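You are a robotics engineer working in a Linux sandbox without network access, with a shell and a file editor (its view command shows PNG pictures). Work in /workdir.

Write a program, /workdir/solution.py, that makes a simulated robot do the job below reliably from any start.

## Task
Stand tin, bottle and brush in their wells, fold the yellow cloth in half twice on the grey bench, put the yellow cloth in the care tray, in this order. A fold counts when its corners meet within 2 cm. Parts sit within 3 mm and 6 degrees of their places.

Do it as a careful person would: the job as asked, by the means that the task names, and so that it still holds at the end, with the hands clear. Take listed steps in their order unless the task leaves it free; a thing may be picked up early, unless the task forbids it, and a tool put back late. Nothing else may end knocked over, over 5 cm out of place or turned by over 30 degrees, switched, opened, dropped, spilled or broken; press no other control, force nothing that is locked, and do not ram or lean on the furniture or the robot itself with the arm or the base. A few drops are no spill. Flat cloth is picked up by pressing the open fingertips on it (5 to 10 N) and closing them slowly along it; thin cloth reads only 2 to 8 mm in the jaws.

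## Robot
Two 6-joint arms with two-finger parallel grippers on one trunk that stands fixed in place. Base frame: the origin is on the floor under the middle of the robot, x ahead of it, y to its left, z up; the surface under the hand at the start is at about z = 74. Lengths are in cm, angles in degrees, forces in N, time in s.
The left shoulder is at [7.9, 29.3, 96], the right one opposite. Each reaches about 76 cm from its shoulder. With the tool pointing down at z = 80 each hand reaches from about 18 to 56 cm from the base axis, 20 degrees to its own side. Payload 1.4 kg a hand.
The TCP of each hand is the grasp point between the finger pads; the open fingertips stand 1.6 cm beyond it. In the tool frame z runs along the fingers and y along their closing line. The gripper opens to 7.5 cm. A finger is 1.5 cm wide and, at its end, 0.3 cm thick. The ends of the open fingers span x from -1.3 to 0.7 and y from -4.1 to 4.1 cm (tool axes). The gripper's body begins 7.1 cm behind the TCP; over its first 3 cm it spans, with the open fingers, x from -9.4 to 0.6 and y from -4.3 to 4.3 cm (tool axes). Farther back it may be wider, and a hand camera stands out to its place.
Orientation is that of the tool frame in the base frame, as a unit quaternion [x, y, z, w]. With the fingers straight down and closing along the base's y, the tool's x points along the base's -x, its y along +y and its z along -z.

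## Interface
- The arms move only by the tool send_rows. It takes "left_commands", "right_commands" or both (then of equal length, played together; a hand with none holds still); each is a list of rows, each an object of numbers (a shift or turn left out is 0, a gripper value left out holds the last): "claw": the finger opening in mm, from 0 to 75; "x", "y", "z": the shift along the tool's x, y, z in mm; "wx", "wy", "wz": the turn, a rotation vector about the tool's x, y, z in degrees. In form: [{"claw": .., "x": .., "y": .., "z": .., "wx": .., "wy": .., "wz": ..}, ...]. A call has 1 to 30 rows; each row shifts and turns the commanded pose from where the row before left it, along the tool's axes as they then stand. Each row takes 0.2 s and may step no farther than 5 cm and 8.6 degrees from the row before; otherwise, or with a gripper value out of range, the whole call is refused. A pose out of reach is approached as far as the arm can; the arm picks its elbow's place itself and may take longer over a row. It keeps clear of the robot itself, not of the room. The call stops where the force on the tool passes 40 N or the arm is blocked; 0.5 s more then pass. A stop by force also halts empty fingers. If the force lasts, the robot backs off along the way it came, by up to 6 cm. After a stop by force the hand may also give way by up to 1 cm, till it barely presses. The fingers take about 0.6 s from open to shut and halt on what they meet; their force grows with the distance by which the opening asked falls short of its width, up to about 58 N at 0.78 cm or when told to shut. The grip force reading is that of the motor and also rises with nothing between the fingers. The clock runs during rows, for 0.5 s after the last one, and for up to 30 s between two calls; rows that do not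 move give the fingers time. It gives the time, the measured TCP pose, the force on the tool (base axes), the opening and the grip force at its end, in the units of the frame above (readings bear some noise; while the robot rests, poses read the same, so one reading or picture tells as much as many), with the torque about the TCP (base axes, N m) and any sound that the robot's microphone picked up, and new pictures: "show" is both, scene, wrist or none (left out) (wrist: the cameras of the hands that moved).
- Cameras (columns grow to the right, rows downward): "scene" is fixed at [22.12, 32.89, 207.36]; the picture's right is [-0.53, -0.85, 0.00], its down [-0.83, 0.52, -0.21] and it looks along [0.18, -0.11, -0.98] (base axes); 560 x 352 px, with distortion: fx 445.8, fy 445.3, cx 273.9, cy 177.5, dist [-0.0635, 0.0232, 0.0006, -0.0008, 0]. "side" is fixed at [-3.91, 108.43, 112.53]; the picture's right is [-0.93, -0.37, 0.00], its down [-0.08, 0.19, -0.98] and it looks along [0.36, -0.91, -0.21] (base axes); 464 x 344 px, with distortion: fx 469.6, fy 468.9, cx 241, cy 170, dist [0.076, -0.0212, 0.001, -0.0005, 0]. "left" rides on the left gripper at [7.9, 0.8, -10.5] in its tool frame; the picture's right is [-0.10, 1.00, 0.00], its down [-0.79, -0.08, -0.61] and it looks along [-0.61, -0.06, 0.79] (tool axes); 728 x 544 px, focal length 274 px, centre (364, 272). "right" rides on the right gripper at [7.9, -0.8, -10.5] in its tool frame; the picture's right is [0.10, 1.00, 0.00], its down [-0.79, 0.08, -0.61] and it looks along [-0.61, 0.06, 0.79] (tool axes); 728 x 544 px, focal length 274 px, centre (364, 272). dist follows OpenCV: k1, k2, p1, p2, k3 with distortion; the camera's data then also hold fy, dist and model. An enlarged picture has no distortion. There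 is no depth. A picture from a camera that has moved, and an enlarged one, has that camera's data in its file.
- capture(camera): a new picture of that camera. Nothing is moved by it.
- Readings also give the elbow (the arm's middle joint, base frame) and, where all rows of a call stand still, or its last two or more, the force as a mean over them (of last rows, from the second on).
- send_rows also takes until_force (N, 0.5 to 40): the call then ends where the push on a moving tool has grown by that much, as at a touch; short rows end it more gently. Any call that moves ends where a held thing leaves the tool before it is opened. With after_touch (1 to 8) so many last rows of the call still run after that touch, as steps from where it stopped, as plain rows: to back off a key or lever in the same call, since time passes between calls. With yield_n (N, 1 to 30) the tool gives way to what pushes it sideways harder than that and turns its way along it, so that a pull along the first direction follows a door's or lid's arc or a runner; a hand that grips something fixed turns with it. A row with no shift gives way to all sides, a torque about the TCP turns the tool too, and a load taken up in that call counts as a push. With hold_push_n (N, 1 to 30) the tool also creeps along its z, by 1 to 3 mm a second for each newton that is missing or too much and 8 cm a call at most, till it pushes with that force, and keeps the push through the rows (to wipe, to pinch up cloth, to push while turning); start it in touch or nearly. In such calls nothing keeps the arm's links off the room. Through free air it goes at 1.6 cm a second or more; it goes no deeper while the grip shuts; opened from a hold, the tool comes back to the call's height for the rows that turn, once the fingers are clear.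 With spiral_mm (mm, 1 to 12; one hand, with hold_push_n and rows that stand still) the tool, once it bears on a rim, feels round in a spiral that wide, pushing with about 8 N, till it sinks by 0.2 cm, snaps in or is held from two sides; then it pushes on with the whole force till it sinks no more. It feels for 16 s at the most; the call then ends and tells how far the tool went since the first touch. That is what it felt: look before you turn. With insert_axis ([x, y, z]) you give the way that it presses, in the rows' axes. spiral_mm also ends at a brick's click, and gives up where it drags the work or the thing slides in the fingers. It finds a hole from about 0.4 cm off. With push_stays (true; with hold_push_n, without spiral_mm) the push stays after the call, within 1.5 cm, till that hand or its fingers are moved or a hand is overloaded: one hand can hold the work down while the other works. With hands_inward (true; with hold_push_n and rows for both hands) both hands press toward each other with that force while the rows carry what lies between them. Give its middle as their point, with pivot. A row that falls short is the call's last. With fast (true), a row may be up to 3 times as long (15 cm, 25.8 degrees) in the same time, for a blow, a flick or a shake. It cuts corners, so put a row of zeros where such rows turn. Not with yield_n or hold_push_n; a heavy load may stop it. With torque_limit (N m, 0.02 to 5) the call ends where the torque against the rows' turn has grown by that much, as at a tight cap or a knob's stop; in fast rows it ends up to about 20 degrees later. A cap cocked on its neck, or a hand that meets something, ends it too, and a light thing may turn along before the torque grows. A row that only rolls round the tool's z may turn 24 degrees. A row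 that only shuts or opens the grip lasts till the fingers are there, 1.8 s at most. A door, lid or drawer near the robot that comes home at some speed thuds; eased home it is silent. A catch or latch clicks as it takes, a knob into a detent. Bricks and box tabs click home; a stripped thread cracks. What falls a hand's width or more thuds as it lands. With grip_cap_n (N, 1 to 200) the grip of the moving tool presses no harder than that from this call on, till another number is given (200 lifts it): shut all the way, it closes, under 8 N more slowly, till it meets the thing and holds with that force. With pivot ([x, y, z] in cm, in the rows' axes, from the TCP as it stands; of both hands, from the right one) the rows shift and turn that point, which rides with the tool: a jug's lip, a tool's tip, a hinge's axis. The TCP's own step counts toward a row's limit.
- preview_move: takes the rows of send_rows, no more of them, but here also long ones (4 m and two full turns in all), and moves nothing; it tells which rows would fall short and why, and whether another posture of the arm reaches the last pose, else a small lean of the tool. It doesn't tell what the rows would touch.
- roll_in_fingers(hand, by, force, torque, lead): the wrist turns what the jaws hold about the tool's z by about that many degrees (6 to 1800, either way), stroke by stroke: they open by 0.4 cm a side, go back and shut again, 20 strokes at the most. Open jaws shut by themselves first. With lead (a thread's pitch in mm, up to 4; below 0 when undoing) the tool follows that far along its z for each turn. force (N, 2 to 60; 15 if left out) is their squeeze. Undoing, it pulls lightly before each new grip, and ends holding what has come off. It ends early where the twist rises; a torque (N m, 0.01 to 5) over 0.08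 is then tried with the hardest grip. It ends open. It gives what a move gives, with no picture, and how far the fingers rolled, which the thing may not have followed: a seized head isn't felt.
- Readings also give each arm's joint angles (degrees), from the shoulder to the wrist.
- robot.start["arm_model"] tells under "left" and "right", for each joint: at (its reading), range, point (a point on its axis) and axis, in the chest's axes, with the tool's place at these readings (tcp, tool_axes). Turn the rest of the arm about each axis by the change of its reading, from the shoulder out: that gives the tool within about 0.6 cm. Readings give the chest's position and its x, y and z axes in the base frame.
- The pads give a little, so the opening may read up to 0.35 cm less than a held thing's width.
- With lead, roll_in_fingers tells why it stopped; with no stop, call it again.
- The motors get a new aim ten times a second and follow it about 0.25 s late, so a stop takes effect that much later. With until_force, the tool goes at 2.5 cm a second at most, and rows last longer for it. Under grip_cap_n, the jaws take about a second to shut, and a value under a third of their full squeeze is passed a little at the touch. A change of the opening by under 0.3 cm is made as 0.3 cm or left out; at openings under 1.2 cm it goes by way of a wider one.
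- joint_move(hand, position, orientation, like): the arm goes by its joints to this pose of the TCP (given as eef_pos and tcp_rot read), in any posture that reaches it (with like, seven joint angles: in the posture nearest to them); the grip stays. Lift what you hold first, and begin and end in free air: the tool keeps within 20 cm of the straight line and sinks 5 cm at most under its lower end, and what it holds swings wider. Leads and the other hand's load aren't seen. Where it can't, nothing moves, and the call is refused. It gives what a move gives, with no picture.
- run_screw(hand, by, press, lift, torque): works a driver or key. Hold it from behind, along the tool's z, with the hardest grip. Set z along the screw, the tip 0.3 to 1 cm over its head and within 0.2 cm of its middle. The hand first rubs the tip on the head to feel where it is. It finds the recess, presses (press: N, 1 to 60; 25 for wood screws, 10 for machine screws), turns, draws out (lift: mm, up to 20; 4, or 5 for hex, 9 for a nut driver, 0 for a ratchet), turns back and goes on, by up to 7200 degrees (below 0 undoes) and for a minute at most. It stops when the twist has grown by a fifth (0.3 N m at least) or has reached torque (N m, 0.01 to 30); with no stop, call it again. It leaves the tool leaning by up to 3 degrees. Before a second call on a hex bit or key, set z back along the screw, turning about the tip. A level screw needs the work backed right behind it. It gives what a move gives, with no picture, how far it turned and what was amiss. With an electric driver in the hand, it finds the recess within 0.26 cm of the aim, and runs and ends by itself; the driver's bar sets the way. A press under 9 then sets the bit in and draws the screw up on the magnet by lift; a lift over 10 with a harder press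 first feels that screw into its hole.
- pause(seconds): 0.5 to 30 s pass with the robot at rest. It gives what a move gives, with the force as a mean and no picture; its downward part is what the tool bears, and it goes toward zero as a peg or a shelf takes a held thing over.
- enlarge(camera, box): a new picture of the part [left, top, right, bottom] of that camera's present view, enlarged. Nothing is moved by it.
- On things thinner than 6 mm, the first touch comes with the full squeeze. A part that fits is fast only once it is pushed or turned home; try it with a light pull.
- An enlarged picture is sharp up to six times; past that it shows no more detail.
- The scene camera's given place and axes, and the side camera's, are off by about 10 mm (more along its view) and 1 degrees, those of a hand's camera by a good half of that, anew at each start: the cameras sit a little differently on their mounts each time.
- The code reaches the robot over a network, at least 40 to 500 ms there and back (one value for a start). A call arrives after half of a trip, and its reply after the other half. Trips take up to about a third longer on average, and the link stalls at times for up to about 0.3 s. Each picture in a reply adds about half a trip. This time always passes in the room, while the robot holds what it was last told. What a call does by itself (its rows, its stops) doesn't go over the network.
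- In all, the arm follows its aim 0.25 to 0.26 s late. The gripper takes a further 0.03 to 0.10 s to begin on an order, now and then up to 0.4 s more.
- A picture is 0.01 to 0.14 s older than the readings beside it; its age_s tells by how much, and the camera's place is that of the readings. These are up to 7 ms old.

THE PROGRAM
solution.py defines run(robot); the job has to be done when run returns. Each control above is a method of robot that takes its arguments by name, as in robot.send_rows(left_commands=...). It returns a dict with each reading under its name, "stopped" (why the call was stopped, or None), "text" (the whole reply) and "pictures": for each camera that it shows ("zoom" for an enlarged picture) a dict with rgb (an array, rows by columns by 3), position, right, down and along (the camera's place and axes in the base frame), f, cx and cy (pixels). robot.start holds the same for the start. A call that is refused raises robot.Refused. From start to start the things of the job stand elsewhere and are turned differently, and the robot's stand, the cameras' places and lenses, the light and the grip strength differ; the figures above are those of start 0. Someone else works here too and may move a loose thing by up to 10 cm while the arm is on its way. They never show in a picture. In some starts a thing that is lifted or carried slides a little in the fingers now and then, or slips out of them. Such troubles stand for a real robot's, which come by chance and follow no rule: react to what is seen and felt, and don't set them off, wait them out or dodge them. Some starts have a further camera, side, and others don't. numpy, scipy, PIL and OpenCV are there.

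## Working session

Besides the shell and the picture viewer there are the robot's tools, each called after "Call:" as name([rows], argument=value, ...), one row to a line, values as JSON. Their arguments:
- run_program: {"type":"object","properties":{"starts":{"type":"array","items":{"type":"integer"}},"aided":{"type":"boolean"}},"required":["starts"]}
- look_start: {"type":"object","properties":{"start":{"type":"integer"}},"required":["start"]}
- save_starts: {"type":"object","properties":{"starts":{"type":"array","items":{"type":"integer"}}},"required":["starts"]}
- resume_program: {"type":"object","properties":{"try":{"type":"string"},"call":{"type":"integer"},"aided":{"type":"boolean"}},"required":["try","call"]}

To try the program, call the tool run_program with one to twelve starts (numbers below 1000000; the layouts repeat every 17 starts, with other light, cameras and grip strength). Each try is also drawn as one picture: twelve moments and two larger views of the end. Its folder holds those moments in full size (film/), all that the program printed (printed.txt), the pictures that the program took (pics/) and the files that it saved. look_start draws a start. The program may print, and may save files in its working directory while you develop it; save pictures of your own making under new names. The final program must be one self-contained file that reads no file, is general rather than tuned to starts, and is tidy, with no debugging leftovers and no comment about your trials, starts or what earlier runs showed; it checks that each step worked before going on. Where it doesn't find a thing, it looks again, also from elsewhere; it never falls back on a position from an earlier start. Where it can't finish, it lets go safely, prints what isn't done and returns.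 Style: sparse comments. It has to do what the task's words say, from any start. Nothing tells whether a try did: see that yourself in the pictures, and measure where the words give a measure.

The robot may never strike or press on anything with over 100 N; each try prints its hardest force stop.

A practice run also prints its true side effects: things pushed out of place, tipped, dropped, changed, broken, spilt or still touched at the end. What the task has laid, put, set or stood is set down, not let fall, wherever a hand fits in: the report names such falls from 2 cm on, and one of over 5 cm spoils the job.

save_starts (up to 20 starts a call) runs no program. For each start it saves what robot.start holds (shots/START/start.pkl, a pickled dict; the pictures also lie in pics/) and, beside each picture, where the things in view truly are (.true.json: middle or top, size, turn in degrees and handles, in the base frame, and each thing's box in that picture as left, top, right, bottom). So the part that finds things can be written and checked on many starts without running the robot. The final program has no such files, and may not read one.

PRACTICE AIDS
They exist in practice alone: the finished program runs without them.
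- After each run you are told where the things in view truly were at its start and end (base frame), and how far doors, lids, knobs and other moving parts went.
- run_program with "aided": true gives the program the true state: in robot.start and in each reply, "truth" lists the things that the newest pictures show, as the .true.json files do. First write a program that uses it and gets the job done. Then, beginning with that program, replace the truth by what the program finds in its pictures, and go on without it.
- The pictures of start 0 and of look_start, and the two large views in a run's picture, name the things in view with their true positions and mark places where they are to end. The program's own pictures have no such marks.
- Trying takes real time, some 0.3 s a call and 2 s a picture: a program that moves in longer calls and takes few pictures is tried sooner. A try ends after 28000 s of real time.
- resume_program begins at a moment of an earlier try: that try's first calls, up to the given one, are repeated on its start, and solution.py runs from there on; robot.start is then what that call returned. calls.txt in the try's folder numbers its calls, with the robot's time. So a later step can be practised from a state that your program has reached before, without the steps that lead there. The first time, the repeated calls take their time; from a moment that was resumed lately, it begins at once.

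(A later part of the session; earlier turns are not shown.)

```bash
cd /workdir; cat dev/dbg.py dev/base.py dev/cl6.py dev/cl8.py dev/x15.py dev/build.sh dev/sum.sh dev/pick.py
```

```text
# ---- development aids
import pickle as _pk, time as _time
np.set_printoptions(precision=2, suppress=True, linewidth=220)
_T0 = _time.time()
def LOG(*a):
    with open('dbg.txt', 'a') as f: print(*a, file=f)
class Spy:
    def __init__(s, robot):
        s.r = robot; s.start = robot.start; s.Refused = robot.Refused; s.n = 0; s.truth = {t['name']: t for t in robot.start.get('truth', [])}; s.clock = 0
    def __getattr__(s, name):
        def call(**kw):
            t = _time.time(); r = getattr(s.r, name)(**kw); s.n += 1; s.last = r
            for x in r.get('truth', []): s.truth[x['name']] = x
            s.clock = r.get('clock', s.clock)
            hs = [h for h in ('left', 'right') if h + '_commands' in kw or kw.get('hand') == h]
            LOG('  #%d %s t=%.1f real=%.1f' % (s.n, name, s.clock, _time.time() - t), {k: (len(v) if k.endswith('commands') else v) for k, v in kw.items() if k not in ('position', 'orientation', 'like')},
                *['%s p=%s F=%s T=%s w=%.2f g=%.0f' % (h[0], r[h + '_eef_pos'], r[h + '_ft_force'], r[h + '_ft_torque'], r[h + '_grip_width'], r[h + '_gripper_force']) for h in hs], r.get('stopped') or '')
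            return r
        return call
_add = Arm.add_sighting
def _add2(self, read, camera, fit, guess, pivot):
    e = self.as_true(read, self.errors) @ self.camera_on_tool
    tcp = self.as_true(read, self.errors)[:3, 3]
    LOG('sighting', self.name, len(self.sightings), 'hits', fit.hits, 'share %.2f' % fit.share, 'predicted miss', change_of(tcp, camera @ inverse(e)))
    _add(self, read, camera, fit, guess, pivot)
Arm.add_sighting = _add2
def TW(rig):
    if not hasattr(rig, 'TW'):
        O = np.array(rig.robot.truth['care tray']['top']) + [0, -7.2, -0.6]
        rig.TW = rig.tray @ inverse(flat(O[0], O[1]))
    return rig.TW
def true_corners(rig):
    return apply(TW(rig), rig.robot.truth['yellow cloth']['own_corners'])
def zoom(rig, cam, P, half):
    P = apply(inverse(TW(rig)), P)
    if cam not in rig.robot.start['pictures']: return
    p = rig.robot.start['pictures'][cam]; q = np.array([p['right'], p['down'], p['along']]) @ (np.array(P) - p['position'])
    u = q[:2] / q[2] * p['f'] + [p['cx'], p['cy']]; H, W = p['rgb'].shape[:2]; a = half * p['f'] / q[2]; c = a * H / W
    u = np.clip(u, [a, c], [W - a, H - c])
    return rig.robot.enlarge(camera=cam, box=[int(u[0] - a), int(u[1] - c), int(u[0] + a), int(u[1] + c)])
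def tips(arm):
    return apply(arm.pose, [[0.1, s * (arm.opening / 2 + 0.15), 1.6] for s in (-1, 1)])
def setup(robot, arms='rl'):
    robot = Spy(robot); rig = Rig(robot)
    locate_tray(rig)
    if robot.truth: TW(rig)
    park(rig, rig.left)
    for arm in (rig.right, rig.left):
        if arm.name[0] in arms: survey(rig, arm)
        if arm is rig.right: park(rig, arm)
    return rig
def guarded(f):
    def run(robot):
        import traceback
        try: f(robot)
        except Unfinished as why: LOG('UNFINISHED', why)
        except Exception: LOG('UNFINISHED crash', traceback.format_exc())
    return run
upright = pointing
def carried(arm, R0, point, axis=None, least=0):
    axis = np.r_[heading(arm.toward(point) + 90), 0] if axis is None else axis
    for lean in sorted(np.arange(-20, 51, 2.5), key=lambda l: abs(l - least - 0.1)):
        P = tip_pose(point, turn(-lean * axis) @ R0)
        if arm.reaches(P): return P
    raise Unfinished('reach2 %s %s' % (arm.name, point))
def level_pose(arm, point, line, least=-25):
    for lean in [l for l in (0, 5, -5, 10, -10, 15, -15, 20, -20, 25, -25, 30, 35) if l >= least]:
        for yaw in sorted((line + 90, line - 90), key=lambda y: abs(wrap(y - arm.toward(point)))):
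            if all(arm.reaches(tip_pose(point + [0, 0, h], upright(yaw, lean))) for h in (-0.5, 6)): return tip_pose(point, upright(yaw, lean))
    raise Unfinished('reach %s %s' % (arm.name, point))
def approach(rig, poses, opening, height):
    for a, P in poses.items():
        if norm(a.pose[:3, 3] - P[:3, 3]) > 15 or norm(turn_vector(a.pose[:3, :3].T @ P[:3, :3])) > 60:
            rig.jump(a, carried(a, P[:3, :3], tip_of(P) + 14 * UP))
    rig.move({a: [shifted(P, height * UP)] for a, P in poses.items()}, opening=opening)
class Press:
    def __init__(self, rig, poses, force, ff=1.6):
        self.rig, self.poses, self.force, self.ff = rig, dict(poses), force, ff
        rig.move({a: [shifted(P, 1.3 * UP)] for a, P in poses.items()}); rig.settle(list(poses), 0.15, 0.5, 3)
        rig.move({a: [shifted(P, 0.2 * UP)] for a, P in poses.items()}, step=0.5, rest=2)
        self.aims = {a: a.aim for a in poses}
        for _ in range(7):
            if all(abs(force - a.force[2]) < 1.3 for a in poses): break
            self.adjust(0.0); rig.play({a: [self.aims[a]] * 3 for a in poses})
    def adjust(self, gain):
        for a, P in self.poses.items():
            down = np.clip((self.force - a.force[2]) / 14, -0.3, 0.35)
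            back = -P[:3, 2] * [1, 1, 0] * self.ff * down * (a.force[2] > 2.0)
            self.aims[a] = shifted(self.aims[a], back - down * UP + gain * (tip_of(P) - tip_of(a.pose)) * [1, 1, 0])
    def anchor(self):
        self.poses = {a: tip_pose(tip_of(a.pose), P[:3, :3]) for a, P in self.poses.items()}
    def fingers(self, ws, follow=None, pace=1):
        for k in range(0, len(ws), 5):
            self.adjust(0.7)
            aims = {a: [] for a in self.poses}
            for w in ws[k:k + 5]:
                for a in self.poses:
                    if follow is not None: f = follow[a] if isinstance(follow, dict) else follow; self.aims[a], self.poses[a] = shifted(self.aims[a], f), shifted(self.poses[a], f)
                    aims[a] += [self.aims[a] @ frame(place=[0.002 * (i % 2), 0, 0]) for i in range(len(aims[a]), len(aims[a]) + pace)]
            self.rig.play(aims, {a: list(np.repeat(ws[k:k + 5], pace)) for a in aims})
            LOG('   fingers', ws[k:k + 5][-1], [(np.array(tip_of(a.pose) - tip_of(P)), a.force[2]) for a, P in self.poses.items()])
    def shut(self, pace=1, follow=None):
        if pace:
            self.fingers(list(np.arange(max(a.opening for a in self.poses) - 0.35, 1.25, -0.35)), follow, pace)
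            self.adjust(0.7)
        else:
            self.rig.play({a: [self.aims[a]] * 8 for a in self.poses}, {a: [0] * 2 for a in self.poses}, grip_cap_n=6)
            LOG('   capped', [(a.opening, np.array(tip_of(a.pose) - tip_of(P)), a.force[2]) for a, P in self.poses.items()])
        self.rig.play({a: [self.aims[a]] * 4 for a in self.poses}, {a: [0] for a in self.poses}, grip_cap_n=200, show='wrist')
    def rise(self, height, spread=0.0):
        self.anchor(); mid = np.mean([tip_of(P) for P in self.poses.values()], 0)
        self.poses = {a: shifted(P, spread * unit(tip_of(P) - mid)) for a, P in self.poses.items()}
        self.rig.move({a: [shifted(P, height * UP)] for a, P in self.poses.items()}, step=0.8)
def truth(rig, tag, side=True):
    C = true_corners(rig); zoom(rig, 'side' if side else 'scene', C.mean(0) * [1, 1, 0] + [0, 0, max(C[:, 2].mean(), 77)], 20 if side else 25); C = true_corners(rig); LOG(tag, C.ravel()); return C
def ordered(rig):
    C = true_corners(rig); return np.argsort([(bearing(c - C.mean(0)) - 90) % 360 for c in C])
def slide(rig, V):
    L, R = rig.left, rig.right
    K = find_cloth(rig, np.array([48, 22, BENCH]), 40); rig.o = ordered(rig); C0 = true_corners(rig)[rig.o]
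    e = unit(K[1] - K[0]); inw = np.cross(UP, e); size = norm(K[1] - K[0]); ins = 2.5
    edge = rig.tray[0, 3] - 24.5; X = max(edge + 0.5, 26) + ins; Y = max(rig.tray[1, 3] + 18 + 3, -4) + size / 2
    start = {L: K[0] + ins * (e + inw), R: K[1] + ins * (inw - e)}
    end = {a: np.array([X, Y + a.side * (size / 2 - ins + 0.2), BENCH]) for a in (L, R)}
    R0 = {a: carried(a, upright(a.toward(start[a]), 10), max(start[a], end[a], key=lambda p: norm(p - a.foot)))[:3, :3] for a in (L, R)}
    poses = {a: carried(a, R0[a], start[a]) for a in (L, R)}
    approach(rig, poses, 0, 3); p = Press(rig, poses, 4)
    n = int(max(norm(end[a] - start[a]) for a in (L, R)) / 4) + 1
    for k in range(n + 1):
        p.adjust(0.5); aims = {a: [] for a in (L, R)}
        for a in (L, R):
            d = (end[a] - start[a]) / n * (k < n)
            aims[a] = [shifted(p.aims[a], s * d) for s in (0.25, 0.5, 0.75, 1, 1)]; p.aims[a], p.poses[a] = aims[a][-1], shifted(p.poses[a], d)
        rig.play(aims)
    LOG('slide end', [tip_of(a.pose) - end[a] for a in (L, R)], L.force, R.force)
    p.rise(6)
    C = truth(rig, 'slid')[rig.o]
    LOG('SLID', 'wanted', (end[L] - start[L])[:2], (end[R] - start[R])[:2], 'got', (C - C0)[:2, :2].ravel())
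    return find_cloth(rig, np.array([X + 12, Y, BENCH]), 28)
def tip_corner(outline, corner, outward, radius):
    near = outline[np.linalg.norm(outline - corner, axis=1) < radius]
    if len(near) < 15: return None
    best = near[(near @ outward).argmax()]; rel = outline[np.linalg.norm(outline - best, axis=1) < 2.5] - best
    side = rel @ np.cross(UP, outward)
    return best if side.min() < -1 and side.max() > 1 and (rel @ outward).max() < 0.2 else None
def seen_corners(rig, arm, K, which, width=3.0):
    out = cloth_outline(rig.look(arm)); K0 = K; K = K.copy(); C = true_corners(rig)[rig.o]
    for i in which:
        ways = [unit(K0[(i + 1) % 4] - K0[i]), unit(K0[i - 1] - K0[i])]
        c = fit_corner(out, K0[i], ways, width, 7); t = tip_corner(out, K0[i], -unit(ways[0] + ways[1]), 4.5)
        LOG('SEEN', arm.name, i, None if c is None else (c - C[i])[:2], None if t is None else (t - C[i])[:2])
        K[i] = t if t is not None else on_bench(C[i])
    return K
def gaps2(rig, tag, C=None):
    C = truth(rig, tag)[rig.o] if C is None else C
    LOG('GAPS_' + tag, ((C - C.mean(0))).ravel().round(1), 'max %.1f' % max(norm(a - b) for a in C for b in C))
    return C
KEYS = [(28.5, 45.5), (37, 31), (38.0, 37.8), (37, 33), (37.5, 35.1), (38, 27), (34, 36), (37, 25), (33, 30), (34.3, 29.8), (38, 41), (40, 28), (24.7, 28.8), (33, 44), (32, 34), (34, 38), (42, 27)]
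def layout(robot):
    c = np.array([t for t in robot.start['truth'] if t['name'] == 'yellow cloth'][0]['own_corners'][0][:2])
    return int(np.argmin(np.linalg.norm(np.array(KEYS) - c, axis=1)))
def go(rig, rows, **kw):
    why = rig.move({a: [r[a] for r in rows] for a in rows[0]}, **kw)
    if why: LOG('STOP', why[:90])
def rel(C, ref, way): return np.array([(C - ref) @ way, (C - ref) @ np.cross(UP, way), C[..., 2] - BENCH]).T.ravel().round(1).tolist()
def scoop_pose(arm, edge, inw, yaw, S):
    mid = on_bench(edge, S['rise'] / 2) + (S['depth'] - S['gap']) / 2 * inw
    tilt = turn(np.degrees(S['rise'] / (S['depth'] + S['gap'])) * np.cross(inw, UP))
    for lean in S.get('leans', (0, 5, -5, 10, -10, 15, -15, 20, -20, 25, 30, 35)):
        R = tilt @ upright(yaw, lean)
        if all(arm.reaches(tip_pose(mid + h * UP, R), 0.5) for h in (-0.5, 5)): return tip_pose(mid, R)
    raise Unfinished('reach %s %s %s' % (arm.name, mid, yaw))
def let_go(rig, inward, V):
    W = V['open']; ws = [1.3] + list(np.arange(1.8, W + 0.1, 0.5)); arms = list(inward)
    rig.play({a: [shifted(a.aim, -V['rfollow'] * w / 2 * inward[a]) for w in ws + ws[-1:] * 3] for a in arms}, {a: ws for a in arms}, show='wrist')
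    for a in arms: a.goal = a.as_read(shifted(a.as_true(a.goal, a.errors), -V['rfollow'] * W / 2 * inward[a]))
    rig.move({a: [carried(a, a.pose[:3, :3], on_bench(tip_of(a.as_true(a.goal, a.errors)), 8) - 1.5 * inward[a])] for a in arms}, step=1.0, show='wrist')
def zfold(rig, tag, held, free, near, direction, S, layers):
    """held, free: for each arm a function that gives its corner; near: the middle of the final open edge"""
    L, R = arms = rig.left, rig.right
    for attempt in range(3):
        c = {a: on_bench(held[a]()) for a in arms}; across = unit(c[L] - c[R]); inw = np.cross(across, UP)
        if S['kind'] == 'side':
            inward = {a: -a.side * across for a in arms}
            poses = {a: scoop_pose(a, c[a] + S['inset'] * inw, inward[a], bearing(inw), S) for a in arms}
        else:
            inward = {a: inw for a in arms}
            poses = {a: scoop_pose(a, c[a] - a.side * S['inset'] * across, inw, bearing(inw) - a.side * 90, S) for a in arms}
        far = {a: shifted(P, (-3 * across if a is R else 3 * inw)) for a, P in poses.items()}
        for a, P in far.items():
            if norm(a.pose[:3, 3] - P[:3, 3]) > 15 or norm(turn_vector(a.pose[:3, :3].T @ P[:3, :3])) > 60: rig.jump(a, carried(a, P[:3, :3], tip_of(P) + 14 * UP))
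        go(rig, [{a: shifted(P, 4 * UP) for a, P in poses.items()}], opening=S['depth'] + S['gap'], show='wrist')
        p = Press(rig, poses, S['force'])
        for a in arms:
            t = tips(a); t = t[np.argsort(t @ inward[a])]; LOG('tips down', a.name, 'lean %.0f' % np.degrees(np.arccos(-poses[a][2, 2])), ((t - c[a]) @ inward[a]).round(2), t[:, 2], a.force)
        p.anchor(); p.shut(S['pace'], {a: S['follow'] * 0.175 * inward[a] for a in arms})
        side = np.mean([(c[a] - tip_of(a.pose)) @ across for a in arms]); hem = {a: (tip_of(a.pose) - c[a]) @ inw for a in arms}
        p.rise(4, 0.15); C = truth(rig, 'lift')[rig.o]
        LOG('TAKE' + tag, attempt, 'w', L.opening, R.opening, [rel(held[a](None), tip_of(a.pose), inw) for a in arms])
        if min(L.opening, R.opening) > 0.09: break
        rig.move({a: [shifted(P, 1.2 * UP)] for a, P in p.poses.items()}); let_go(rig, inward, dict(open=4, rfollow=0))
    else: raise Unfinished('no grip')
    line = tip_of(p.poses[L]) - tip_of(p.poses[R]); span = norm(line[:2]); way = np.r_[heading(direction), 0]; across = np.cross(UP, way)
    spin = turn([0, 0, direction + 90 - bearing(line)]); R0 = {a: spin @ p.poses[a][:3, :3] for a in arms}
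    start = {a: near + a.side * span / 2 * across for a in arms}; n = 30.3 - (S['inset'] if S['kind'] == 'side' else 3.0)
    at = lambda base, k, h: {a: carried(a, R0[a], base[a] + k * way + h * UP) for a in arms}
    go(rig, [{a: carried(a, P[:3, :3], on_bench(tip_of(P), 15) + 5 * inw) for a, P in p.poses.items()}, at(start, 5, 26), at(start, -3, n + 2.5)], step=1.5, rest=6)
    truth(rig, 'hang'); LOG('HANG' + tag, [rel(free[a](None), tip_of(a.pose), way) for a in arms])
    go(rig, [at(start, -1, n - 0.2), at(start, 3.5, n - 3), at(start, 17, n - 13.5)], step=1.2, show='wrist')
    truth(rig, 'half'); F0 = {a: free[a](None) for a in arms}; F = {a: on_bench(free[a]()) for a in arms}
    LOG('HALF' + tag, [rel(F0[a], tip_of(a.pose), way) for a in arms])
    across2 = unit(F[L] - F[R]); middle = (F[L] + F[R]) / 2
    if S['kind'] == 'side':
        way2 = np.cross(across2, UP)
        end = {a: middle + (a.side * span / 2 - side) * across2 + (hem[a] + S['hem']) * way2 for a in arms}
    else:
        way2 = np.cross(across2, UP)
        end = {a: middle + (a.side * span / 2 - side) * across2 + S['hem'][a is R] * way2 for a in arms}
    way = way2
    go(rig, [at(end, 8, 9.5), at(end, 2.5, 4.3), at(end, 0.5, S['h'] + 0.8), at(end, 0, S['h'])], step=1.0); rig.settle(arms, 0.15, 1.0, 2)
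    truth(rig, 'down')
    let_go(rig, {a: spin @ inward[a] for a in arms}, S); C = truth(rig, 'fold')
    LOG('GAPS' + tag, 'held', [rel(held[a](None), free[a](), way) for a in arms], 'free', [rel(free[a](None), F[a], way) for a in arms], 'max %.1f' % max(norm(a - b) for a in C for b in C))
def corner(rig, *idx, fixed=None):
    def f(mean=True):
        C = true_corners(rig)[rig.o][list(idx)]
        return C.mean(0) if mean else C
    return f
def lay(rig, p, end, way, yaw, length, roll):
    arms = list(end); axis = np.cross(way, UP); top = length + 2.5
    R0 = {a: turn([0, 0, yaw]) @ p.poses[a][:3, :3] for a in arms}
    def row(points, least):
        for lean in sorted(np.arange(-15, 51, 2.5), key=lambda l: abs(l - least - 0.1)):
            Ps = {a: tip_pose(points[a], turn(-lean * axis) @ R0[a]) for a in arms}
            if all(a.reaches(P, 0.5) for a, P in Ps.items()): return Ps
        return {a: carried(a, R0[a], points[a]) for a in arms}
    def go(rows, **kw): rig.move({a: [r[a] for r in rows] for a in arms}, **kw)
    at = lambda k, h: {a: end[a] - k * way + h * UP for a in arms}
    go([{a: carried(a, P[:3, :3], on_bench(tip_of(P), h), axis) for a, P in p.poses.items()} for h in (9, top)], step=1.5, rest=2)
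    go([row(at(length + 5, top), 0)], step=1.5, rest=5, show='wrist')
    C = truth(rig, 'hanging')[rig.o]
    go([row(at(k, h), r * roll) for k, h, r in ((length + 2.5, length - 0.2, 0.2), (length - 2, length - 3.2, 0.5), (2.5, 3.5, 1), (0, 1.6, 1))], step=1.2, show='wrist')
    return C, truth(rig, 'down')[rig.o]
def release(rig, arms, way, wipe, height, W=2.0):
    rig.grip(arms, [1.3, W], show='wrist')
    rig.move({a: [carried(a, a.pose[:3, :3], on_bench(tip_of(a.pose), h) + k * way, np.cross(way, UP)) for k, h in ((1.5, height), (wipe, height), (wipe + 1, 8))] for a in arms}, step=0.8)

def fold_one(rig, V):
    L, R = rig.left, rig.right; way = np.array([1., 0, 0])
    A = np.array([max(rig.tray[0, 3] - 24.5 + 3, 28), max(rig.tray[1, 3] + 18 + 3.5, -2), BENCH])
    zfold(rig, '1', {L: corner(rig, 0), R: corner(rig, 1)}, {L: corner(rig, 3), R: corner(rig, 2)}, A + 15 * np.cross(UP, way), 0, V['S1'], 1)
    return A + 15 * np.cross(UP, way) + 7 * way
def fold_two(rig, V, middle):
    L = rig.left; K = find_cloth(rig, middle, 24); W = V['W2']; order = [0, 3, 1, 2]
    C0 = true_corners(rig)[rig.o][order]; left, right = on_bench(C0[:2].mean(0)), on_bench(C0[2:].mean(0)); e = unit(right - left); inw = np.cross(UP, e)
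    P = level_pose(L, (left + right) / 2 + V['at'] * inw + 0.3 * UP, bearing(e))
    approach(rig, {L: P}, W, 7); rig.look(L)
    p = Press(rig, {L: P}, V['force'])
    t = tips(L); t = t[np.argsort(t @ e)]; LOG('tips down', L.name, 'z %.2f rise %.2f' % (t[0, 2], t[1, 2] - t[0, 2]), (tip_of(L.pose) - tip_of(P))[:2], L.force, L.torque)
    p.anchor(); p.shut(V['pace']); C = truth(rig, 'gather')[rig.o][order]
    LOG('GATHER2', ((C - C0) @ e).round(1), ((C - C0) @ inw).round(1), 'hand', (tip_of(L.pose) - tip_of(P))[:2].round(1), 'w', L.opening)
    p.rise(4)
    if L.opening < 0.1: raise Unfinished('no grip')
    way = np.array([0, -1., 0])
    end = np.array([max(rig.tray[0, 3] - 24.5 + 4, 28) + V['at'], max(rig.tray[1, 3] + 18 + 4, -3) + W / 2, BENCH])
    Ch, Cd = lay(rig, p, {L: end}, way, -bearing(inw), 15.3 - W / 2, 30)
    release(rig, (L,), way, W / 2 + 2, 2.0); C = truth(rig, 'fold2')[rig.o]
    g = lambda C, ax: (C[order][:, ax] - C[:, ax].mean()).round(1).tolist()
    LOG('GAPS2', 'hang z', g(Ch, 2), 'x', g(Ch, 0), 'end y', g(C, 1), 'x', g(C, 0), 'z', g(C, 2), 'max %.1f' % max(norm(a - b) for a in C for b in C))
def rolled(arm, point, way, roll, least=0):
    for lean in sorted(np.arange(-20, 36, 2.5), key=lambda l: abs(l - least - 0.1)):
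        P = tip_pose(point, turn(roll * np.cross(way, UP)) @ upright(bearing(way) + 90, lean))
        if arm.reaches(P, 0.5): return P
    raise Unfinished('reach3 %s %s %s' % (arm.name, point, roll))
def lower_side(way, roll):
    r = np.radians(roll); return -np.sign(roll) * way * np.cos(r) - UP * abs(np.sin(r))
def drag(rig, arm, P, shift, opening, force, spin=0):
    approach(rig, {arm: P}, opening, 4); p = Press(rig, {arm: P}, force); n = int(max(norm(shift) / 3, abs(spin) / 15)) + 1; P0 = P
    for k in list(range(1, n + 1)) + [n]:
        p.adjust(0.5); Q = tip_pose(tip_of(P0) + shift * k / n, turn([0, 0, spin * k / n]) @ P0[:3, :3])
        aims = [between(p.poses[arm], Q, s) @ inverse(p.poses[arm]) @ p.aims[arm] for s in (0.25, 0.5, 0.75, 1, 1)]
        p.aims[arm], p.poses[arm] = aims[-1], Q; rig.play({arm: aims})
    LOG('drag end', tip_of(arm.pose) - tip_of(Q), arm.force)
    p.rise(6)
def fold_two(rig, S):
    L, R = rig.left, rig.right; park(rig, R); HELD, FREE = [0, 3], [1, 2]; T = lambda idx: true_corners(rig)[rig.o][idx]
    truth(rig, 'strip', False); way = unit(on_bench(T(FREE).mean(0)) - on_bench(T(HELD).mean(0))); far = np.cross(UP, way)
    edge = rig.tray[1, 3] + 73.5; o = on_bench(T(HELD).mean(0)); o = o + way * ((T(HELD) - o) @ way).min()
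    pairs = lambda: rel(true_corners(rig)[rig.o][[0, 1]] - true_corners(rig)[rig.o][[3, 2]] + BENCH * UP, 0, way)
    before = pairs(); o0 = o
    for stroke in range(9):
        way = unit(on_bench(T(FREE).mean(0)) - on_bench(T(HELD).mean(0))); far = np.cross(UP, way); o = on_bench(T(HELD).mean(0))
        left = edge + S['flap'] - (o + S['inset'] * far)[1]
        if left < 0.5: break
        go_y = min(left, 9); shift = np.array([np.clip(rig.tray[0, 3] - 24.5 + 4 - o[0], -0.3 * go_y, 0.3 * go_y), go_y, 0]); u = unit(shift)
        roll, force, speed = [(4, 6, 1), (10, 6, 1), (4, 3, 1), (4, 6, 3), (-6, 6, 1), (1.5, 6, 1)][(stroke + S['k']) % 6]; W = 5
        touch = o + 7 * far + 9 * way + 0.3 * UP; P = rolled(L, touch - W / 2 * lower_side(u, roll), u, roll) if False else rolled(L, touch - W / 2 * lower_side(-u, -roll), -u, -roll)
        approach(rig, {L: P}, W, 3); p = Press(rig, {L: P}, force); t0 = tip_of(L.pose); m = int(go_y / 3.1) + 1; n = int(go_y / m / speed / 0.2) + 1
        for _ in range(m):
            p.adjust(0.0); aims = [shifted(p.aims[L], s * shift / m) for s in np.linspace(0, 1, n + 1)[1:]]; p.aims[L] = aims[-1]; rig.play({L: aims})
        went = (tip_of(L.pose) - t0) @ u; p.rise(3); truth(rig, 'dragged', False)
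        LOG('DRAG', roll, force, speed, '%.1f %.2f' % (went, (T(HELD).mean(0) - o) @ u / went))
    shift = np.array([0, edge + S['flap'] - o0[1], 0]); o = o0
    truth(rig, 'over'); rig.look(L); way = unit(on_bench(T(FREE).mean(0)) - on_bench(T(HELD).mean(0))); far = np.cross(UP, way)
    LOG('OVER', 'wanted %.1f got %.1f' % (shift[1], T(HELD).mean(0)[1] - o[1]), 'dir %.0f' % bearing(way), 'held', (T(HELD) - [0, edge, BENCH])[:, 1:].ravel().round(1), 'pairs', before, pairs())
    root = on_bench(T(HELD).mean(0)) + S['inset'] * far; root = root + way * (edge - root[1]) / way[1]
    W = 7.2; at = lambda k, h, w=W: rolled(L, root - k * way + h * UP - w / 2 * lower_side(way, r), way, r)
    for r in (45, 40, 35, 30, 25):
        deep = min(3.0, W * np.sin(np.radians(r)) - 1.4); d = lower_side(way, r)
        try:
            if max(abs(at(*p)[0, 2]) for p in ((S['flap'] + 1, 2.5), (S['flap'] + 1, -deep), (0.4, 0.2, 0.3))) < 0.35: break
        except Unfinished: pass
    LOG('ROLL', r)
    go(rig, [{L: at(S['flap'] + 1, 2.5)}], opening=W, show='wrist'); go(rig, [{L: at(S['flap'] + 1, -deep)}, {L: at(1.0, -deep)}], step=1.2, show='wrist')
    go(rig, [{L: at(0.9, -deep / 2)}, {L: at(0.4, 0.2)}], step=0.6, show='wrist'); truth(rig, 'under'); u = rel(T(HELD), root, way)
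    ws = list(np.arange(W - 0.6, 1.2, -0.6)) + [0, 0, 0, 0]
    why = rig.play({L: [L.aim_for(at(0.4, 0.2, max(w, 0.3))) for w in ws]}, {L: ws}, show='wrist'); truth(rig, 'shut')
    tip0 = tip_of(L.pose); flap = np.linalg.norm(np.cross(T(HELD) - tip0, far), axis=1); side = (T(HELD).mean(0) - tip0) @ far
    LOG('TAKE2', 'w', L.opening, 'under', u, 'shut', rel(T(HELD), tip0, way), 'flap', flap, why)
    F = on_bench(T(FREE).mean(0)); reach = (F - tip0) @ way - flap.mean(); H = S['apex']; r2 = -S['roll2']
    path = [(0.04, 0.25), (0.15, 0.62), (0.32, 0.9), (0.5, 1), (0.68, 0.88), (0.85, 0.55)]
    rows = [{L: rolled(L, on_bench(tip0, 1 + h * (H - 1)) + s * reach * way, way, r + (r2 - r) * s / 0.85)} for s, h in path]
    go(rig, rows[:4], step=1.0, show='wrist'); truth(rig, 'apex'); go(rig, rows[4:], step=1.0, show='wrist'); truth(rig, 'near')
    LOG('NEAR2', 'held', rel(T(HELD), tip_of(L.pose), way), 'free', rel(T(FREE), F, way))
    F = on_bench(T(FREE).mean(0)); side = (T(HELD).mean(0) - tip_of(L.pose)) @ far; end = F - side * far - flap.mean() * way + S['h'] * UP
    go(rig, [{L: rolled(L, end + UP, way, r2)}, {L: rolled(L, end, way, r2)}], step=0.6); rig.settle([L], 0.15, 1.0, 2); truth(rig, 'down')
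    LOG('DOWN2', 'held', rel(T(HELD), F, way), 'free', rel(T(FREE), F, way), 'tip', rel(tip_of(L.pose), F, way), L.force)
    d = lower_side(way, r2); ws = [1.3, 2, 2.7, 3.4, 4.1, 4.5, 4.5]
    rig.play({L: [L.aim_for(rolled(L, end - w / 2 * d, way, r2)) for w in ws]}, {L: ws}, show='wrist')
    go(rig, [{L: rolled(L, end - 2.25 * d + k * way + h * UP, way, r2)} for k, h in ((4.5, 0.5), (6, 5))], step=0.6, show='wrist')
    C = truth(rig, 'fold2'); LOG('GAPS2', 'held', rel(T(HELD), F, way), 'free', rel(T(FREE), F, way), 'max %.1f' % max(norm(a - b) for a in C for b in C))
    P = rolled(L, F + 5 * far - 6 * way + 0.6 * UP, way, 0); go(rig, [{L: shifted(P, 5 * UP)}], opening=6, show='wrist'); p = Press(rig, {L: P}, 6); p.rise(8); park(rig, L)
    C = truth(rig, 'pat', False); LOG('PAT2', 'held', rel(T(HELD), F, way), 'free', rel(T(FREE), F, way), 'max %.1f' % max(norm(a - b) for a in C for b in C))
@guarded
def run(robot):
    k = layout(robot); rig = setup(robot)
    S1 = dict(kind='end', depth=3.7, gap=0.7, rise=0.12, follow=1, inset=(2.0, 2.6)[k % 2], force=7, pace=1, hem=(2.8, 2.1), h=1.8, open=4.0, rfollow=1, leans=(10, 15, 20, 25, 30, 35))
    S2 = dict(inset=(2.5, 4.5, 7.0)[k % 3], flap=(2.6, 3.4)[k // 3 % 2], apex=(9, 12)[k // 6 % 2], roll=45, roll2=40, h=1.2, k=k)
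    V = dict(S1=S1); LOG('V', k, S1['inset'], S2)
    slide(rig, V)
    fold_one(rig, V)
    fold_two(rig, S2)
#!/bin/bash
# usage: build.sh [extra dev file]
cd /workdir; cat src/*.py > solution.py
for f in "$@"; do cat $f >> solution.py; done
#!/bin/bash
# sum.sh run pattern [starts]
r=$1; p=$2; shift; shift
ss="$@"; [ -z "$ss" ] && ss=$(ls -d runs/${r}_start* | sed 's/.*start//' | sort -n)
for s in $ss; do echo "== $s"; grep -E "$p" runs/${r}_start$s/dbg.txt | sed -e "s/  */ /g; s/'//g" | cut -c1-170; done
import sys,glob,subprocess,re,cv2,numpy as np
# usage: pick.py run starts camera indexes cols width [crop l,t,r,b]
run,starts,cam,idx,cols,w=sys.argv[1:7]; crop=[int(v) for v in sys.argv[7].split(',')] if len(sys.argv)>7 else None
ims=[]
for s in starts.split(','):
    f=sorted(glob.glob(f'runs/{run}_start{s}/pics/*_{cam}.png'))
    for i in idx.split(','):
        try: g=f[int(i)]
        except IndexError: g=f[-1]
        im=cv2.imread(g)
        if crop: im=im[crop[1]:crop[3],crop[0]:crop[2]]
        W=int(w); H=int(W*im.shape[0]/im.shape[1]) if not ims else ims[0].shape[0]
        im=cv2.resize(im,(W,H),interpolation=cv2.INTER_AREA if W<im.shape[1] else cv2.INTER_CUBIC)
        cv2.putText(im,s+':'+g.split('/')[-1][:-4],(3,14),0,0.5,(255,0,255),1); ims.append(im)
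c=int(cols); ims+=[ims[0]*0]*(-len(ims)%c)
cv2.imwrite('t.png',np.vstack([np.hstack(ims[i:i+c]) for i in range(0,len(ims),c)]))
```

```bash
cd /workdir; cat src/f_parts.py src/g_handling.py dev/p2.py
```

```text
# ---------------------------------------------------------------- seeing the parts

TO_LIGHT, TO_DARK, OFF_WOOD = (0.8, 0.0, 0.0), (-0.8, 0.0, 0.0), (-0.7, 0.0, 0.7)


def ring(radius, z, eye, side, contrast, count=36):
    """A level circle's edges: those that face the eye (side 1), the others (-1) or all (0)."""
    shape = circle(radius, count)
    rows = level_edges(shape, z, contrast)
    return rows[faces(shape, eye) == (side > 0)] if side else rows


def flanks(radius, low, high, eye):
    spread = np.degrees(np.arccos(radius / max(norm(eye[:2]), radius)))
    outward = np.repeat(np.c_[heading(bearing(eye) + np.array([-spread, spread])).T, [0, 0]], 4, axis=0)
    return edges(radius * outward + np.tile(np.linspace(low, high, 4), 2)[:, None] * UP, UP, outward, TO_LIGHT)


def tin_edges(eye):
    return np.concatenate([ring(2.13, 2.4, eye, 0, TO_LIGHT), ring(2.32, 2.4, eye, 0, TO_DARK),
                           ring(2.715, 0.08, eye, 1, TO_LIGHT), ring(2.755, 2.31, eye, -1, TO_LIGHT),
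                           flanks(2.73, 0.4, 2.0, eye)])


def bottle_edges(eye):
    return np.concatenate([ring(1.64, 1.35, eye, 1, TO_LIGHT), ring(1.64, 3.89, eye, 1, TO_DARK),
                           ring(0.92, 5.34, eye, 1, TO_LIGHT, 24), ring(0.92, 6.7, eye, -1, TO_LIGHT, 24),
                           flanks(1.64, 1.5, 3.5, eye), flanks(0.92, 5.7, 6.5, eye)])


def brush_edges(eye):
    core, normals = rectangle((4.07, 1.175), 0.25)
    ahead = ((eye[:2] - core) * normals).sum(1)
    out, up = 0.42 * unit(np.c_[np.full(len(core), eye[2] - 2), -ahead]).T
    wood = level_edges((core + out[:, None] * normals, normals), np.where(ahead > 0, 1.44, 2.28) + up, OFF_WOOD)
    feet, normals = rectangle((4.36, 1.44), 0.4)
    return np.r_[wood, level_edges((feet, normals), 0, TO_LIGHT)[((eye[:2] - feet) * normals).sum(1) > 0.3 * eye[2]]]


def is_dark(rgb):
    return (rgb.max(-1) < 0.6) & ~is_brown(rgb)


def is_wood(rgb):
    red, green, blue = np.moveaxis(rgb, -1, 0)
    return (red > 1.12 * green) & (blue < 0.88 * green) & (blue > 0.48 * green) & (green > 0.4)


class Part:
    """A thing that goes in a well. Its frame lies in the middle of its underside, with x along it."""

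    def __init__(self, name, size, grip, well, rim, edges_from, has_colour):
        self.name, (self.length, self.width, self.height), self.grip = name, size, grip
        self.seat, self.depth = flat(*well, 0, TRAY_FLOOR), rim - TRAY_FLOOR
        self.edges_from, self.has_colour = edges_from, has_colour
        self.round = self.length == self.width
        self.pose = self.home = None

    def hull(self):
        outline = (circle(self.width / 2, 16) if self.round else rectangle((self.length / 2, self.width / 2), 0.8))[0]
        return np.concatenate([np.c_[outline, np.full(len(outline), z)] for z in (0, self.height)])

    def merit(self, view, pose):
        points, _, outward, contrast = np.split(self.edges_from(apply(inverse(pose), view.pose[:3, 3])), 4, axis=1)
        inner, outer = (view.pixels(points + side * outward, pose) for side in (-0.3, 0.3))
        step = ((view.colours(outer) - view.colours(inner)) * contrast).sum(1)
        return np.mean(np.clip(step, -0.05, 0.2) * view.shows(inner) * view.shows(outer))

    def fit(self, view, guesses, doubt, share=0.6):
        """The best of the fits from these guesses, or None."""
        scale = np.clip(view.focal / norm(guesses[0][:3, 3] - view.pose[:3, 3]) / 18, 0.5, 1.0)
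        reaches, middle = [int(scale * reach + 1) for reach in (8, 5, 3, 2, 2)], self.height / 2 * UP
        best = max((Fit(view, guess, self.edges_from, doubt, reaches, middle) for guess in guesses), key=lambda fit: fit.hits)
        return best.pose if best.share > share and best.hits > 22 else None

    def search(self, view, middle, radius, tray, on_tray=False):
        """The pose of the part, standing near a place on the bench or on the tray, or None."""
        level = BENCH + on_tray * TRAY_FLOOR
        plan = Plan(view, middle[:2] - radius, middle[:2] + radius, level + self.height, 0.5)
        size = int(1.3 * self.width) | 1
        crowd = cv2.blur((self.has_colour(plan.rgb) & plan.seen).astype(np.float32), (size, size)) > 0.35
        pale = cv2.blur(((plan.rgb.min(-1) > 0.5) & plan.seen).astype(np.float32), (21, 21)) > 0.25
        beyond = beyond_tray(tray, plan.places)
        places = plan.places[crowd & (beyond < -1 if on_tray else pale & (beyond > 1))]
        yaws = [0] if self.round else range(0, 180, 30)
        if len(places) == 0:
            return None
        poses = [flat(*place, yaw, level) for place in places[::1 + len(places) * len(yaws) // 3000] for yaw in yaws]
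        merits, guesses = np.array([self.merit(view, pose) for pose in poses]), []
        for index in np.argsort(-merits)[:4]:
            nearby = [poses[index] @ flat(x, y, yaw, 0) for x, y in np.mgrid[-0.6:0.7:0.3, -0.6:0.7:0.3].reshape(2, -1).T
                      for yaw in ([0] if self.round else (-12, -6, 0, 6, 12))]
            guesses.append(max(nearby, key=lambda pose: self.merit(view, pose)))
        pose = self.fit(view, guesses, [1, 1, 8, 0.6, 0.6, 0.15])
        if pose is None:
            tilts = [about(self.height * UP, np.r_[12 * heading(way), 0, 0, 0, 0.4]) for way in range(0, 360, 90)]
            pose = self.fit(view, [guess @ tilt for guess in guesses[:2] for tilt in tilts], [12, 12, 8, 1, 1, 0.6], 0.7)
        return pose

    def seen_near(self, view, guess):
        """The pose of the part where it is within a centimetre of the guess, or None."""
        tilt = 0.5 if abs(guess[2, 3] - BENCH) < 0.3 else 5.0
        steps = [(0, 0, 0), (0.5, 0, 0), (-0.5, 0, 0), (0, 0.5, 0), (0, -0.5, 0), (0, 0, 0.5), (0, 0, -0.5)]
        return self.fit(view, [shifted(guess, step) for step in steps], [tilt, tilt, 3, 0.4, 0.4, 0.3], 0.5)

    def seen_held(self, view, tool, held):
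        """The part's pose in the tool's frame after it may have slid in the fingers, or None."""
        tilt = 5.0 if self.round else 0.6
        guesses = [shifted(tool @ held, along * tool[:3, 0] - down * UP)
                   for down in (0, 0.5, -0.5, 1.0, 1.5, 2.0) for along in (0, 0.5, -0.5)]
        pose = self.fit(view, guesses, [tilt, tilt, 3, 0.4, 0.4, 0.3], 0.5)
        return None if pose is None else inverse(tool) @ pose


def make_parts():
    return [Part("tin", (5.6, 5.6, 2.4), 1.15, TIN_WELL, 1.33, tin_edges, is_dark),
            Part("bottle", (3.2, 3.2, 6.8), 2.6, BOTTLE_WELL, 1.5, bottle_edges, is_dark),
            Part("brush", (9.0, 3.2, 2.8), 1.3, BRUSH_WELL, 1.3, brush_edges, is_wood)]


# ---------------------------------------------------------------- standing the parts in their wells

SAFE_HEIGHT, CARRY_HEIGHT, HOVER, SPARE_OPENING = 10.0, 4.2, 0.5, 1.9
LOOKOUTS = [(-20, 0), (-20, 16), (-18, -15), (-6, -8), (-6, 10), (-26, 6), (4, -18)]


def spot(rig, view, part, middle, radius):
    for on_tray in (False, True):
        pose = part.search(view, middle, radius, rig.tray, on_tray)
        if pose is not None:
            return pose
    return None


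def find_part(rig, part, parts):
    arm = rig.right
    for x, y in LOOKOUTS:
        place = rig.tray[:3, 3] + [x, y, 20]
        place[0] = max(place[0], 29)
        rig.jump(arm, within_reach(arm, place, arm.toward(place) / 2, 5))
        view = rig.look(arm)
        for other in parts:
            if other.pose is None:
                other.pose = spot(rig, view, other, place, 30)
        if part.pose is not None:
            return
    raise Unfinished("the %s was not found standing" % part.name)


def pose_at_well(rig, part):
    """The yaw and the least lean with which the hand reaches the part's well."""
    well = rig.tray @ part.seat
    yaw = rig.right.toward(well[:3, 3])
    if not part.round:
        yaw += wrap(bearing(well[:3, 0]) - yaw, 180)
    for lean in range(5, 41, 5):
        poses = [tip_pose(well[:3, 3] + (part.grip + height) * UP, pointing(yaw, lean)) for height in (-0.5, 5)]
        if all(map(rig.right.reaches, poses)):
            return yaw, lean
    raise Unfinished("the %s's well is out of reach" % part.name)


def room_for_hand(rig, pose, part, parts):
    """The least distance from the open fingers and the camera to the bench, the tray and the other parts."""
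    half = (part.width + SPARE_OPENING) / 2
    hand = apply(pose, [[x, side * (half + 0.4), z] for x, z in ((0.7, 1.6), (-0.8, 1.6), (-2, 0)) for side in (-1, 1)]
                 + [[x, y, -9.5] for x in (7, 10) for y in (-3, 0, 2)])
    height, beyond = hand[:, 2] - BENCH, beyond_tray(rig.tray, hand)
    room = [np.maximum(np.abs(beyond + 0.3) - 0.3, height - TRAY_TOP).min(), (height + 0.6 * (beyond > 0)).min()]
    for other in parts:
        if other is not part and other.pose is not None:
            local = apply(inverse(other.pose), hand)
            local[:, 0] = np.maximum(np.abs(local[:, 0]) - (other.length - other.width) / 2, 0)
            room.append(np.maximum(np.hypot(*local[:, :2].T) - other.width / 2, local[:, 2] - other.height).min())
    return min(room)


def grip_pose(rig, part, parts):
    """The grip that leaves most room, is square to the part and suits its well best."""
    arm, middle = rig.right, apply(part.pose, part.grip * UP)
    lean, natural = pose_at_well(rig, part)[1], arm.toward(middle)
    yaws = natural + np.arange(-90, 91, 10) if part.round else bearing(part.pose[:3, 0]) + np.array([0, 180])
    tilt = np.degrees(np.cross(UP, part.pose[:3, 2]))
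    options = []
    for yaw in yaws:
        for extra in (0, 5, 10, 20, -10, -20, -30):
            pose = tip_pose(middle, turn(tilt) @ pointing(yaw, lean + extra))
            if arm.reaches(pose) and arm.reaches(shifted(pose, 5 * UP), 0.3):
                cost = abs(wrap(yaw - natural)) / 100 + (extra / 10 if extra >= 0 else 1 - extra / 30) + 2 * abs(pose[2, 1])
                options.append((cost - 4 * min(room_for_hand(rig, pose, part, parts), 1.2), pose))
    if not options:
        raise Unfinished("the %s is out of reach" % part.name)
    return min(options, key=lambda option: option[0])[1]


def raised(arm, pose, height):
    """The pose with the fingertips at this height, leaning outward as far as the arm needs."""
    return carried(arm, pose[:3, :3], on_bench(tip_of(pose), height))


def go_above(rig, arm, pose):
    """Brings an empty hand above a pose, by a way that passes over everything on the bench."""
    if tip_of(arm.pose)[2] < BENCH + SAFE_HEIGHT - 1:
        rig.move({arm: [raised(arm, arm.pose, SAFE_HEIGHT)]}, step=2.0)
    change = change_of(arm.pose[:3, 3], pose @ inverse(arm.pose))
    if norm(change[:3]) > 40 or norm(change[3:]) > 22 or not arm.sure:
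        rig.jump(arm, raised(arm, pose, SAFE_HEIGHT + 5))
    rig.move({arm: [raised(arm, pose, SAFE_HEIGHT)]})


def pick_up(rig, part, parts):
    """Grips the part where it stands. Returns its pose in the tool's frame, or None if it must be tried anew."""
    arm, grip = rig.right, grip_pose(rig, part, parts)
    go_above(rig, arm, grip)
    for height in (part.height - part.grip + 1.3, 0):
        rig.move({arm: [shifted(grip, height * UP)]}, step=1.5, opening=part.width + SPARE_OPENING)
        rig.settle([arm])
        view, before = rig.look(arm), part.pose
        part.pose = part.seen_near(view, before)
        if part.pose is None:
            part.pose = spot(rig, view, part, before[:3, 3], 15)
        if part.pose is None or norm(part.pose[:3, 3] - before[:3, 3]) > 1.5:
            return None
        spin = 0 if part.round else wrap(bearing(part.pose[:3, 0]) - bearing(before[:3, 0]), 180)
        grip = tip_pose(apply(part.pose, part.grip * UP), turn([0, 0, spin]) @ grip[:3, :3])
    if norm(tip_of(arm.pose) - tip_of(grip)) > 0.3:
        rig.move({arm: [grip]})
        rig.settle([arm])
    rig.grip([arm], [0] * 7, grip_cap_n=40)
    if not holds(arm, part):
        return None
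    held = inverse(arm.pose) @ part.pose
    seen = part.seen_held(rig.look(arm), arm.pose, held)
    return shifted(held, [0, -held[1, 3], 0]) if seen is None else seen


def holds(arm, part):
    return abs(arm.opening - part.width + 0.1) < 0.5


def in_well(part, pose, tray):
    """The pose that a part would have in its well, turned no more than is needed."""
    well = tray @ part.seat
    yaw = bearing((inverse(well) @ pose)[:3, 0])
    return well @ flat(0, 0, yaw if part.round else 180 * round(yaw / 180), 0)


def is_seated(part, pose, tray):
    outline = part.hull()[:len(part.hull()) // 2]
    off = apply(inverse(in_well(part, pose, tray)) @ pose, outline) - outline
    return off[:, 2].max() < 0.6 * part.depth and off[:, 2].mean() < 0.3 and np.hypot(*off[:, :2].T).max() < 0.5


def tray_behind(rig, view, part, pose, parts):
    """The tray's pose from what the parts leave in sight of it, or None."""
    for other in parts:
        if other.pose is not None:
            view.hide(1.05 * other.hull(), pose if other is part else other.pose)
    return tray_in(rig, view)


def upright_at(rig, part, held, place, fixed):
    """The pose in which the hand can best stand the held part at a place, or None. A fixed brush keeps its line."""
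    arm, options = rig.right, []
    for yaw in range(0, 360, 180 if fixed and not part.round else 10):
        pose = place @ flat(0, 0, yaw, 0)
        hand = pose @ inverse(held)
        if apply(hand, [10, 0, -9.5])[2] > BENCH + 3 and all(arm.reaches(shifted(hand, z * UP), 0.5) for z in (-0.5, 4)):
            options.append((abs(wrap(bearing(hand[:3, 1]) - 90 - arm.toward(place[:3, 3]))), pose))
    return min(options, key=lambda option: option[0])[1] if options else None


def carry(rig, part, held, goals):
    """Lifts the held part and takes it low over these poses. Returns whether it is still held."""
    arm = rig.right
    if not arm.sure:
        rig.jump(arm, arm.pose)

    def lift_needed():
        return BENCH + CARRY_HEIGHT - apply(arm.pose @ held, part.hull())[:, 2].min()

    for attempt in range(3):
        if lift_needed() > 0.7 and holds(arm, part):
            rig.move({arm: [raised(arm, arm.pose, tip_of(arm.pose)[2] - BENCH + lift_needed())]}, step=1.5, rest=2)
    for pose in goals:
        if not holds(arm, part) or lift_needed() > 1.2:
            return False
        rig.move({arm: [shifted(pose, (BENCH + CARRY_HEIGHT - pose[2, 3]) * UP) @ inverse(held)]}, step=2.0, rest=2)
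        rig.settle([arm], 0.4, 1.5, 2)
    return holds(arm, part)


def lower_into_well(rig, part, held, parts):
    """Sets the held part down in its well. Returns its pose in the tool's frame, and whether the well was seen."""
    arm, tray = rig.right, rig.tray

    def measured():
        nonlocal held, tray
        view = rig.look(arm)
        seen = part.seen_held(view, arm.pose, held)
        held = held if seen is None else seen
        tray = tray_behind(rig, view, part, arm.pose @ held, parts)
        return tray is not None and holds(arm, part)

    def from_seat(height):
        return shifted(in_well(part, arm.pose @ held, tray), height * UP) @ inverse(held)

    for attempt in range(5):
        if not measured():
            return held, False
        miss = change_of((arm.pose @ held)[:3, 3], from_seat(part.depth + HOVER) @ inverse(arm.pose))
        if norm(miss[3:5]) > 2.5 and not carry(rig, part, held, [from_seat(0) @ held]):
            return held, False
        if attempt == 4 or attempt and norm(miss[3:5]) < 0.1 and norm(miss[:3]) < 2:
            break
        rig.move({arm: [from_seat(part.depth + HOVER + 0.3 * (attempt == 0))]}, step=1.0)
        rig.settle([arm], 0.08)
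    rig.move({arm: [from_seat(-0.3)]}, step=0.4)
    if measured() and not is_seated(part, arm.pose @ held, tray):
        rig.play({arm: [arm.aim] * 5}, hold_push_n=8, spiral_mm=5, insert_axis=(-UP @ arm.aim[:3, :3]).tolist())
        arm.restart(arm.read, sure=False)
    return held, True


def let_part_go(rig, part):
    arm = rig.right
    if not arm.sure:
        rig.jump(arm, arm.pose)
    rig.grip([arm], [part.width + 1.2] * 3)
    rig.move({arm: [raised(arm, arm.pose, tip_of(arm.pose)[2] - BENCH + part.height - part.grip + 3)]}, step=1.0)


def put_back(rig, part, held):
    """Stands the held part where it was first found. Returns its pose in the tool's frame."""
    arm, home = rig.right, upright_at(rig, part, held, part.home, False)
    if home is not None and carry(rig, part, held, [home]):
        seen = part.seen_held(rig.look(arm), arm.pose, held)
        held = held if seen is None else seen
        rig.move({arm: [shifted(home, -0.2 * UP) @ inverse(held)]}, step=0.8)
    elif holds(arm, part):
        rig.move({arm: [shifted(arm.pose, -CARRY_HEIGHT * UP)]}, step=0.5, until_force=6)
    return held


def try_to_seat(rig, part, parts):
    """Takes the part to its well once, and notes where it is afterwards."""
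    arm, held = rig.right, pick_up(rig, part, parts)
    if held is None:
        rig.grip([arm], [part.width + SPARE_OPENING] * 2)
        return
    goal, down = upright_at(rig, part, held, rig.tray @ part.seat, True), False
    if goal is not None:
        # The brush comes in lengthwise, past the bottle.
        direct = part.round or beyond_tray(rig.tray, part.pose[:3, 3]) < 0
        if carry(rig, part, held, [goal] if direct else [shifted(goal, -13 * rig.tray[:3, 0]), goal]):
            held, down = lower_into_well(rig, part, held, parts)
    lost_tray = goal is not None and holds(arm, part) and not down
    if holds(arm, part) and not down:
        held = put_back(rig, part, held)
    place = arm.pose @ held
    let_part_go(rig, part)
    view = rig.look(arm)
    part.pose = part.seen_near(view, in_well(part, place, rig.tray)) if down else None
    if part.pose is None:
        part.pose = spot(rig, view, part, place[:3, 3], 15)
    if lost_tray:
        go_above(rig, arm, arm.pose)
        find_tray_again(rig)
    elif down and part.pose is not None:
        tray = tray_behind(rig, view, part, part.pose, parts)
        part.pose = part.pose if tray is None else rig.tray @ inverse(tray) @ part.pose


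def stand_in_well(rig, part, parts):
    for attempt in range(8):
        if part.pose is None:
            go_above(rig, rig.right, rig.right.pose)
            find_part(rig, part, parts)
        if is_seated(part, part.pose, rig.tray):
            return
        if part.pose[2, 2] > 0.99 and beyond_tray(rig.tray, part.pose[:3, 3]) > part.length / 2 or part.home is None:
            part.home = flat(*part.pose[:2, 3], bearing(part.pose[:3, 0]))
        try_to_seat(rig, part, parts)
    if part.pose is None or not is_seated(part, part.pose, rig.tray):
        raise Unfinished("the %s could not be stood in its well" % part.name)
NAMES = dict(tin='green wax tin', bottle='leather cream bottle', brush='wooden polishing brush')
SHOTS = []; RIG = []
def true_part(rig, p):
    t = rig.robot.truth[NAMES[p.name]]; c = apply(TW(rig), t['centre'])
    return flat(c[0], c[1], t['yaw'] + 90 + bearing(TW(rig)[:3, 0]), c[2] - p.height / 2), t.get('tilt')
def true_tray(rig):
    t = rig.robot.truth['care tray']; return TW(rig) @ flat(*t['top'][:2], t['yaw'] + 90) @ flat(0, -7.2, 0, 0)
_look = Rig.look
def _look2(rig, arm):
    view = _look(rig, arm); T = TW(rig)
    SHOTS.append(dict(n=rig.robot.n, tag=arm.name, cam=view.pose, tool=arm.pose, read=arm.read, opening=arm.opening, tray=rig.tray, TW=T, truth=dict(rig.robot.truth)))
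    _pk.dump(SHOTS, open('shots.pkl', 'wb')); return view
Rig.look = _look2
def traced(name, show=lambda *a: ''):
    f = globals()[name]
    def g(*a, **k):
        r = f(*a, **k); LOG(name.upper(), show(r, *a)); return r
    globals()[name] = g
def _err(rig, p, pose):
    g, tilt = true_part(rig, p); return None if pose is None else (pose[:3, 3] - g[:3, 3]).round(2)
def _well(r, rig, view, p, pose, parts):
    g, tilt = true_part(rig, p); tr = (inverse(true_tray(rig) @ p.seat) @ g)[:3, 3]
    if r is None: return '%s MISSING tray true %s tilt %s' % (p.name, tr, tilt)
    m = inverse(r @ p.seat) @ pose; return '%s seen %s tilt %.1f true %s tilt %s err %s seated %s' % (p.name, m[:3, 3], np.degrees(np.arccos(m[2, 2])), tr, tilt, m[:3, 3] - tr, is_seated(p, pose, r))
traced('tray_behind', _well)
_sh = Part.seen_held
def _sh2(p, view, tool, held):
    r = _sh(p, view, tool, held)
    if r is None: LOG('HELD MISSING', p.name)
    elif norm((r - held)[:3, 3]) > 0.5: LOG('SLID', p.name, (r - held)[:3, 3])
    return r
Part.seen_held = _sh2
traced('put_back', lambda r, rig, p, *a: p.name)
traced('spot', lambda r, rig, v, p, *a: '%s %s' % (p.name, _err(rig, p, r)))
traced('pick_up', lambda r, rig, p, *a: '%s %s w %.2f' % (p.name, None if r is None else _err(rig, p, rig.right.pose @ r), rig.right.opening))
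traced('carry', lambda r, rig, p, *a: '%s %s' % (p.name, r))
traced('lower_into_well', lambda r, rig, p, *a: '%s %s' % (p.name, r[1]))
@guarded
def run(robot):
    rig = setup(robot, ''); survey(rig, rig.right); parts = make_parts()
    for p in parts: stand_in_well(rig, p, parts)
    LOG('DONE', [((inverse(true_tray(rig) @ p.seat) @ true_part(rig, p)[0])[:3, 3].round(1).tolist(), true_part(rig, p)[1]) for p in parts], (true_tray(rig) - rig.TW @ flat(*(np.array([t for t in robot.start['truth'] if t['name'] == 'care tray'][0]['top'][:2]) + [0, -7.2])))[:2, 3])
```

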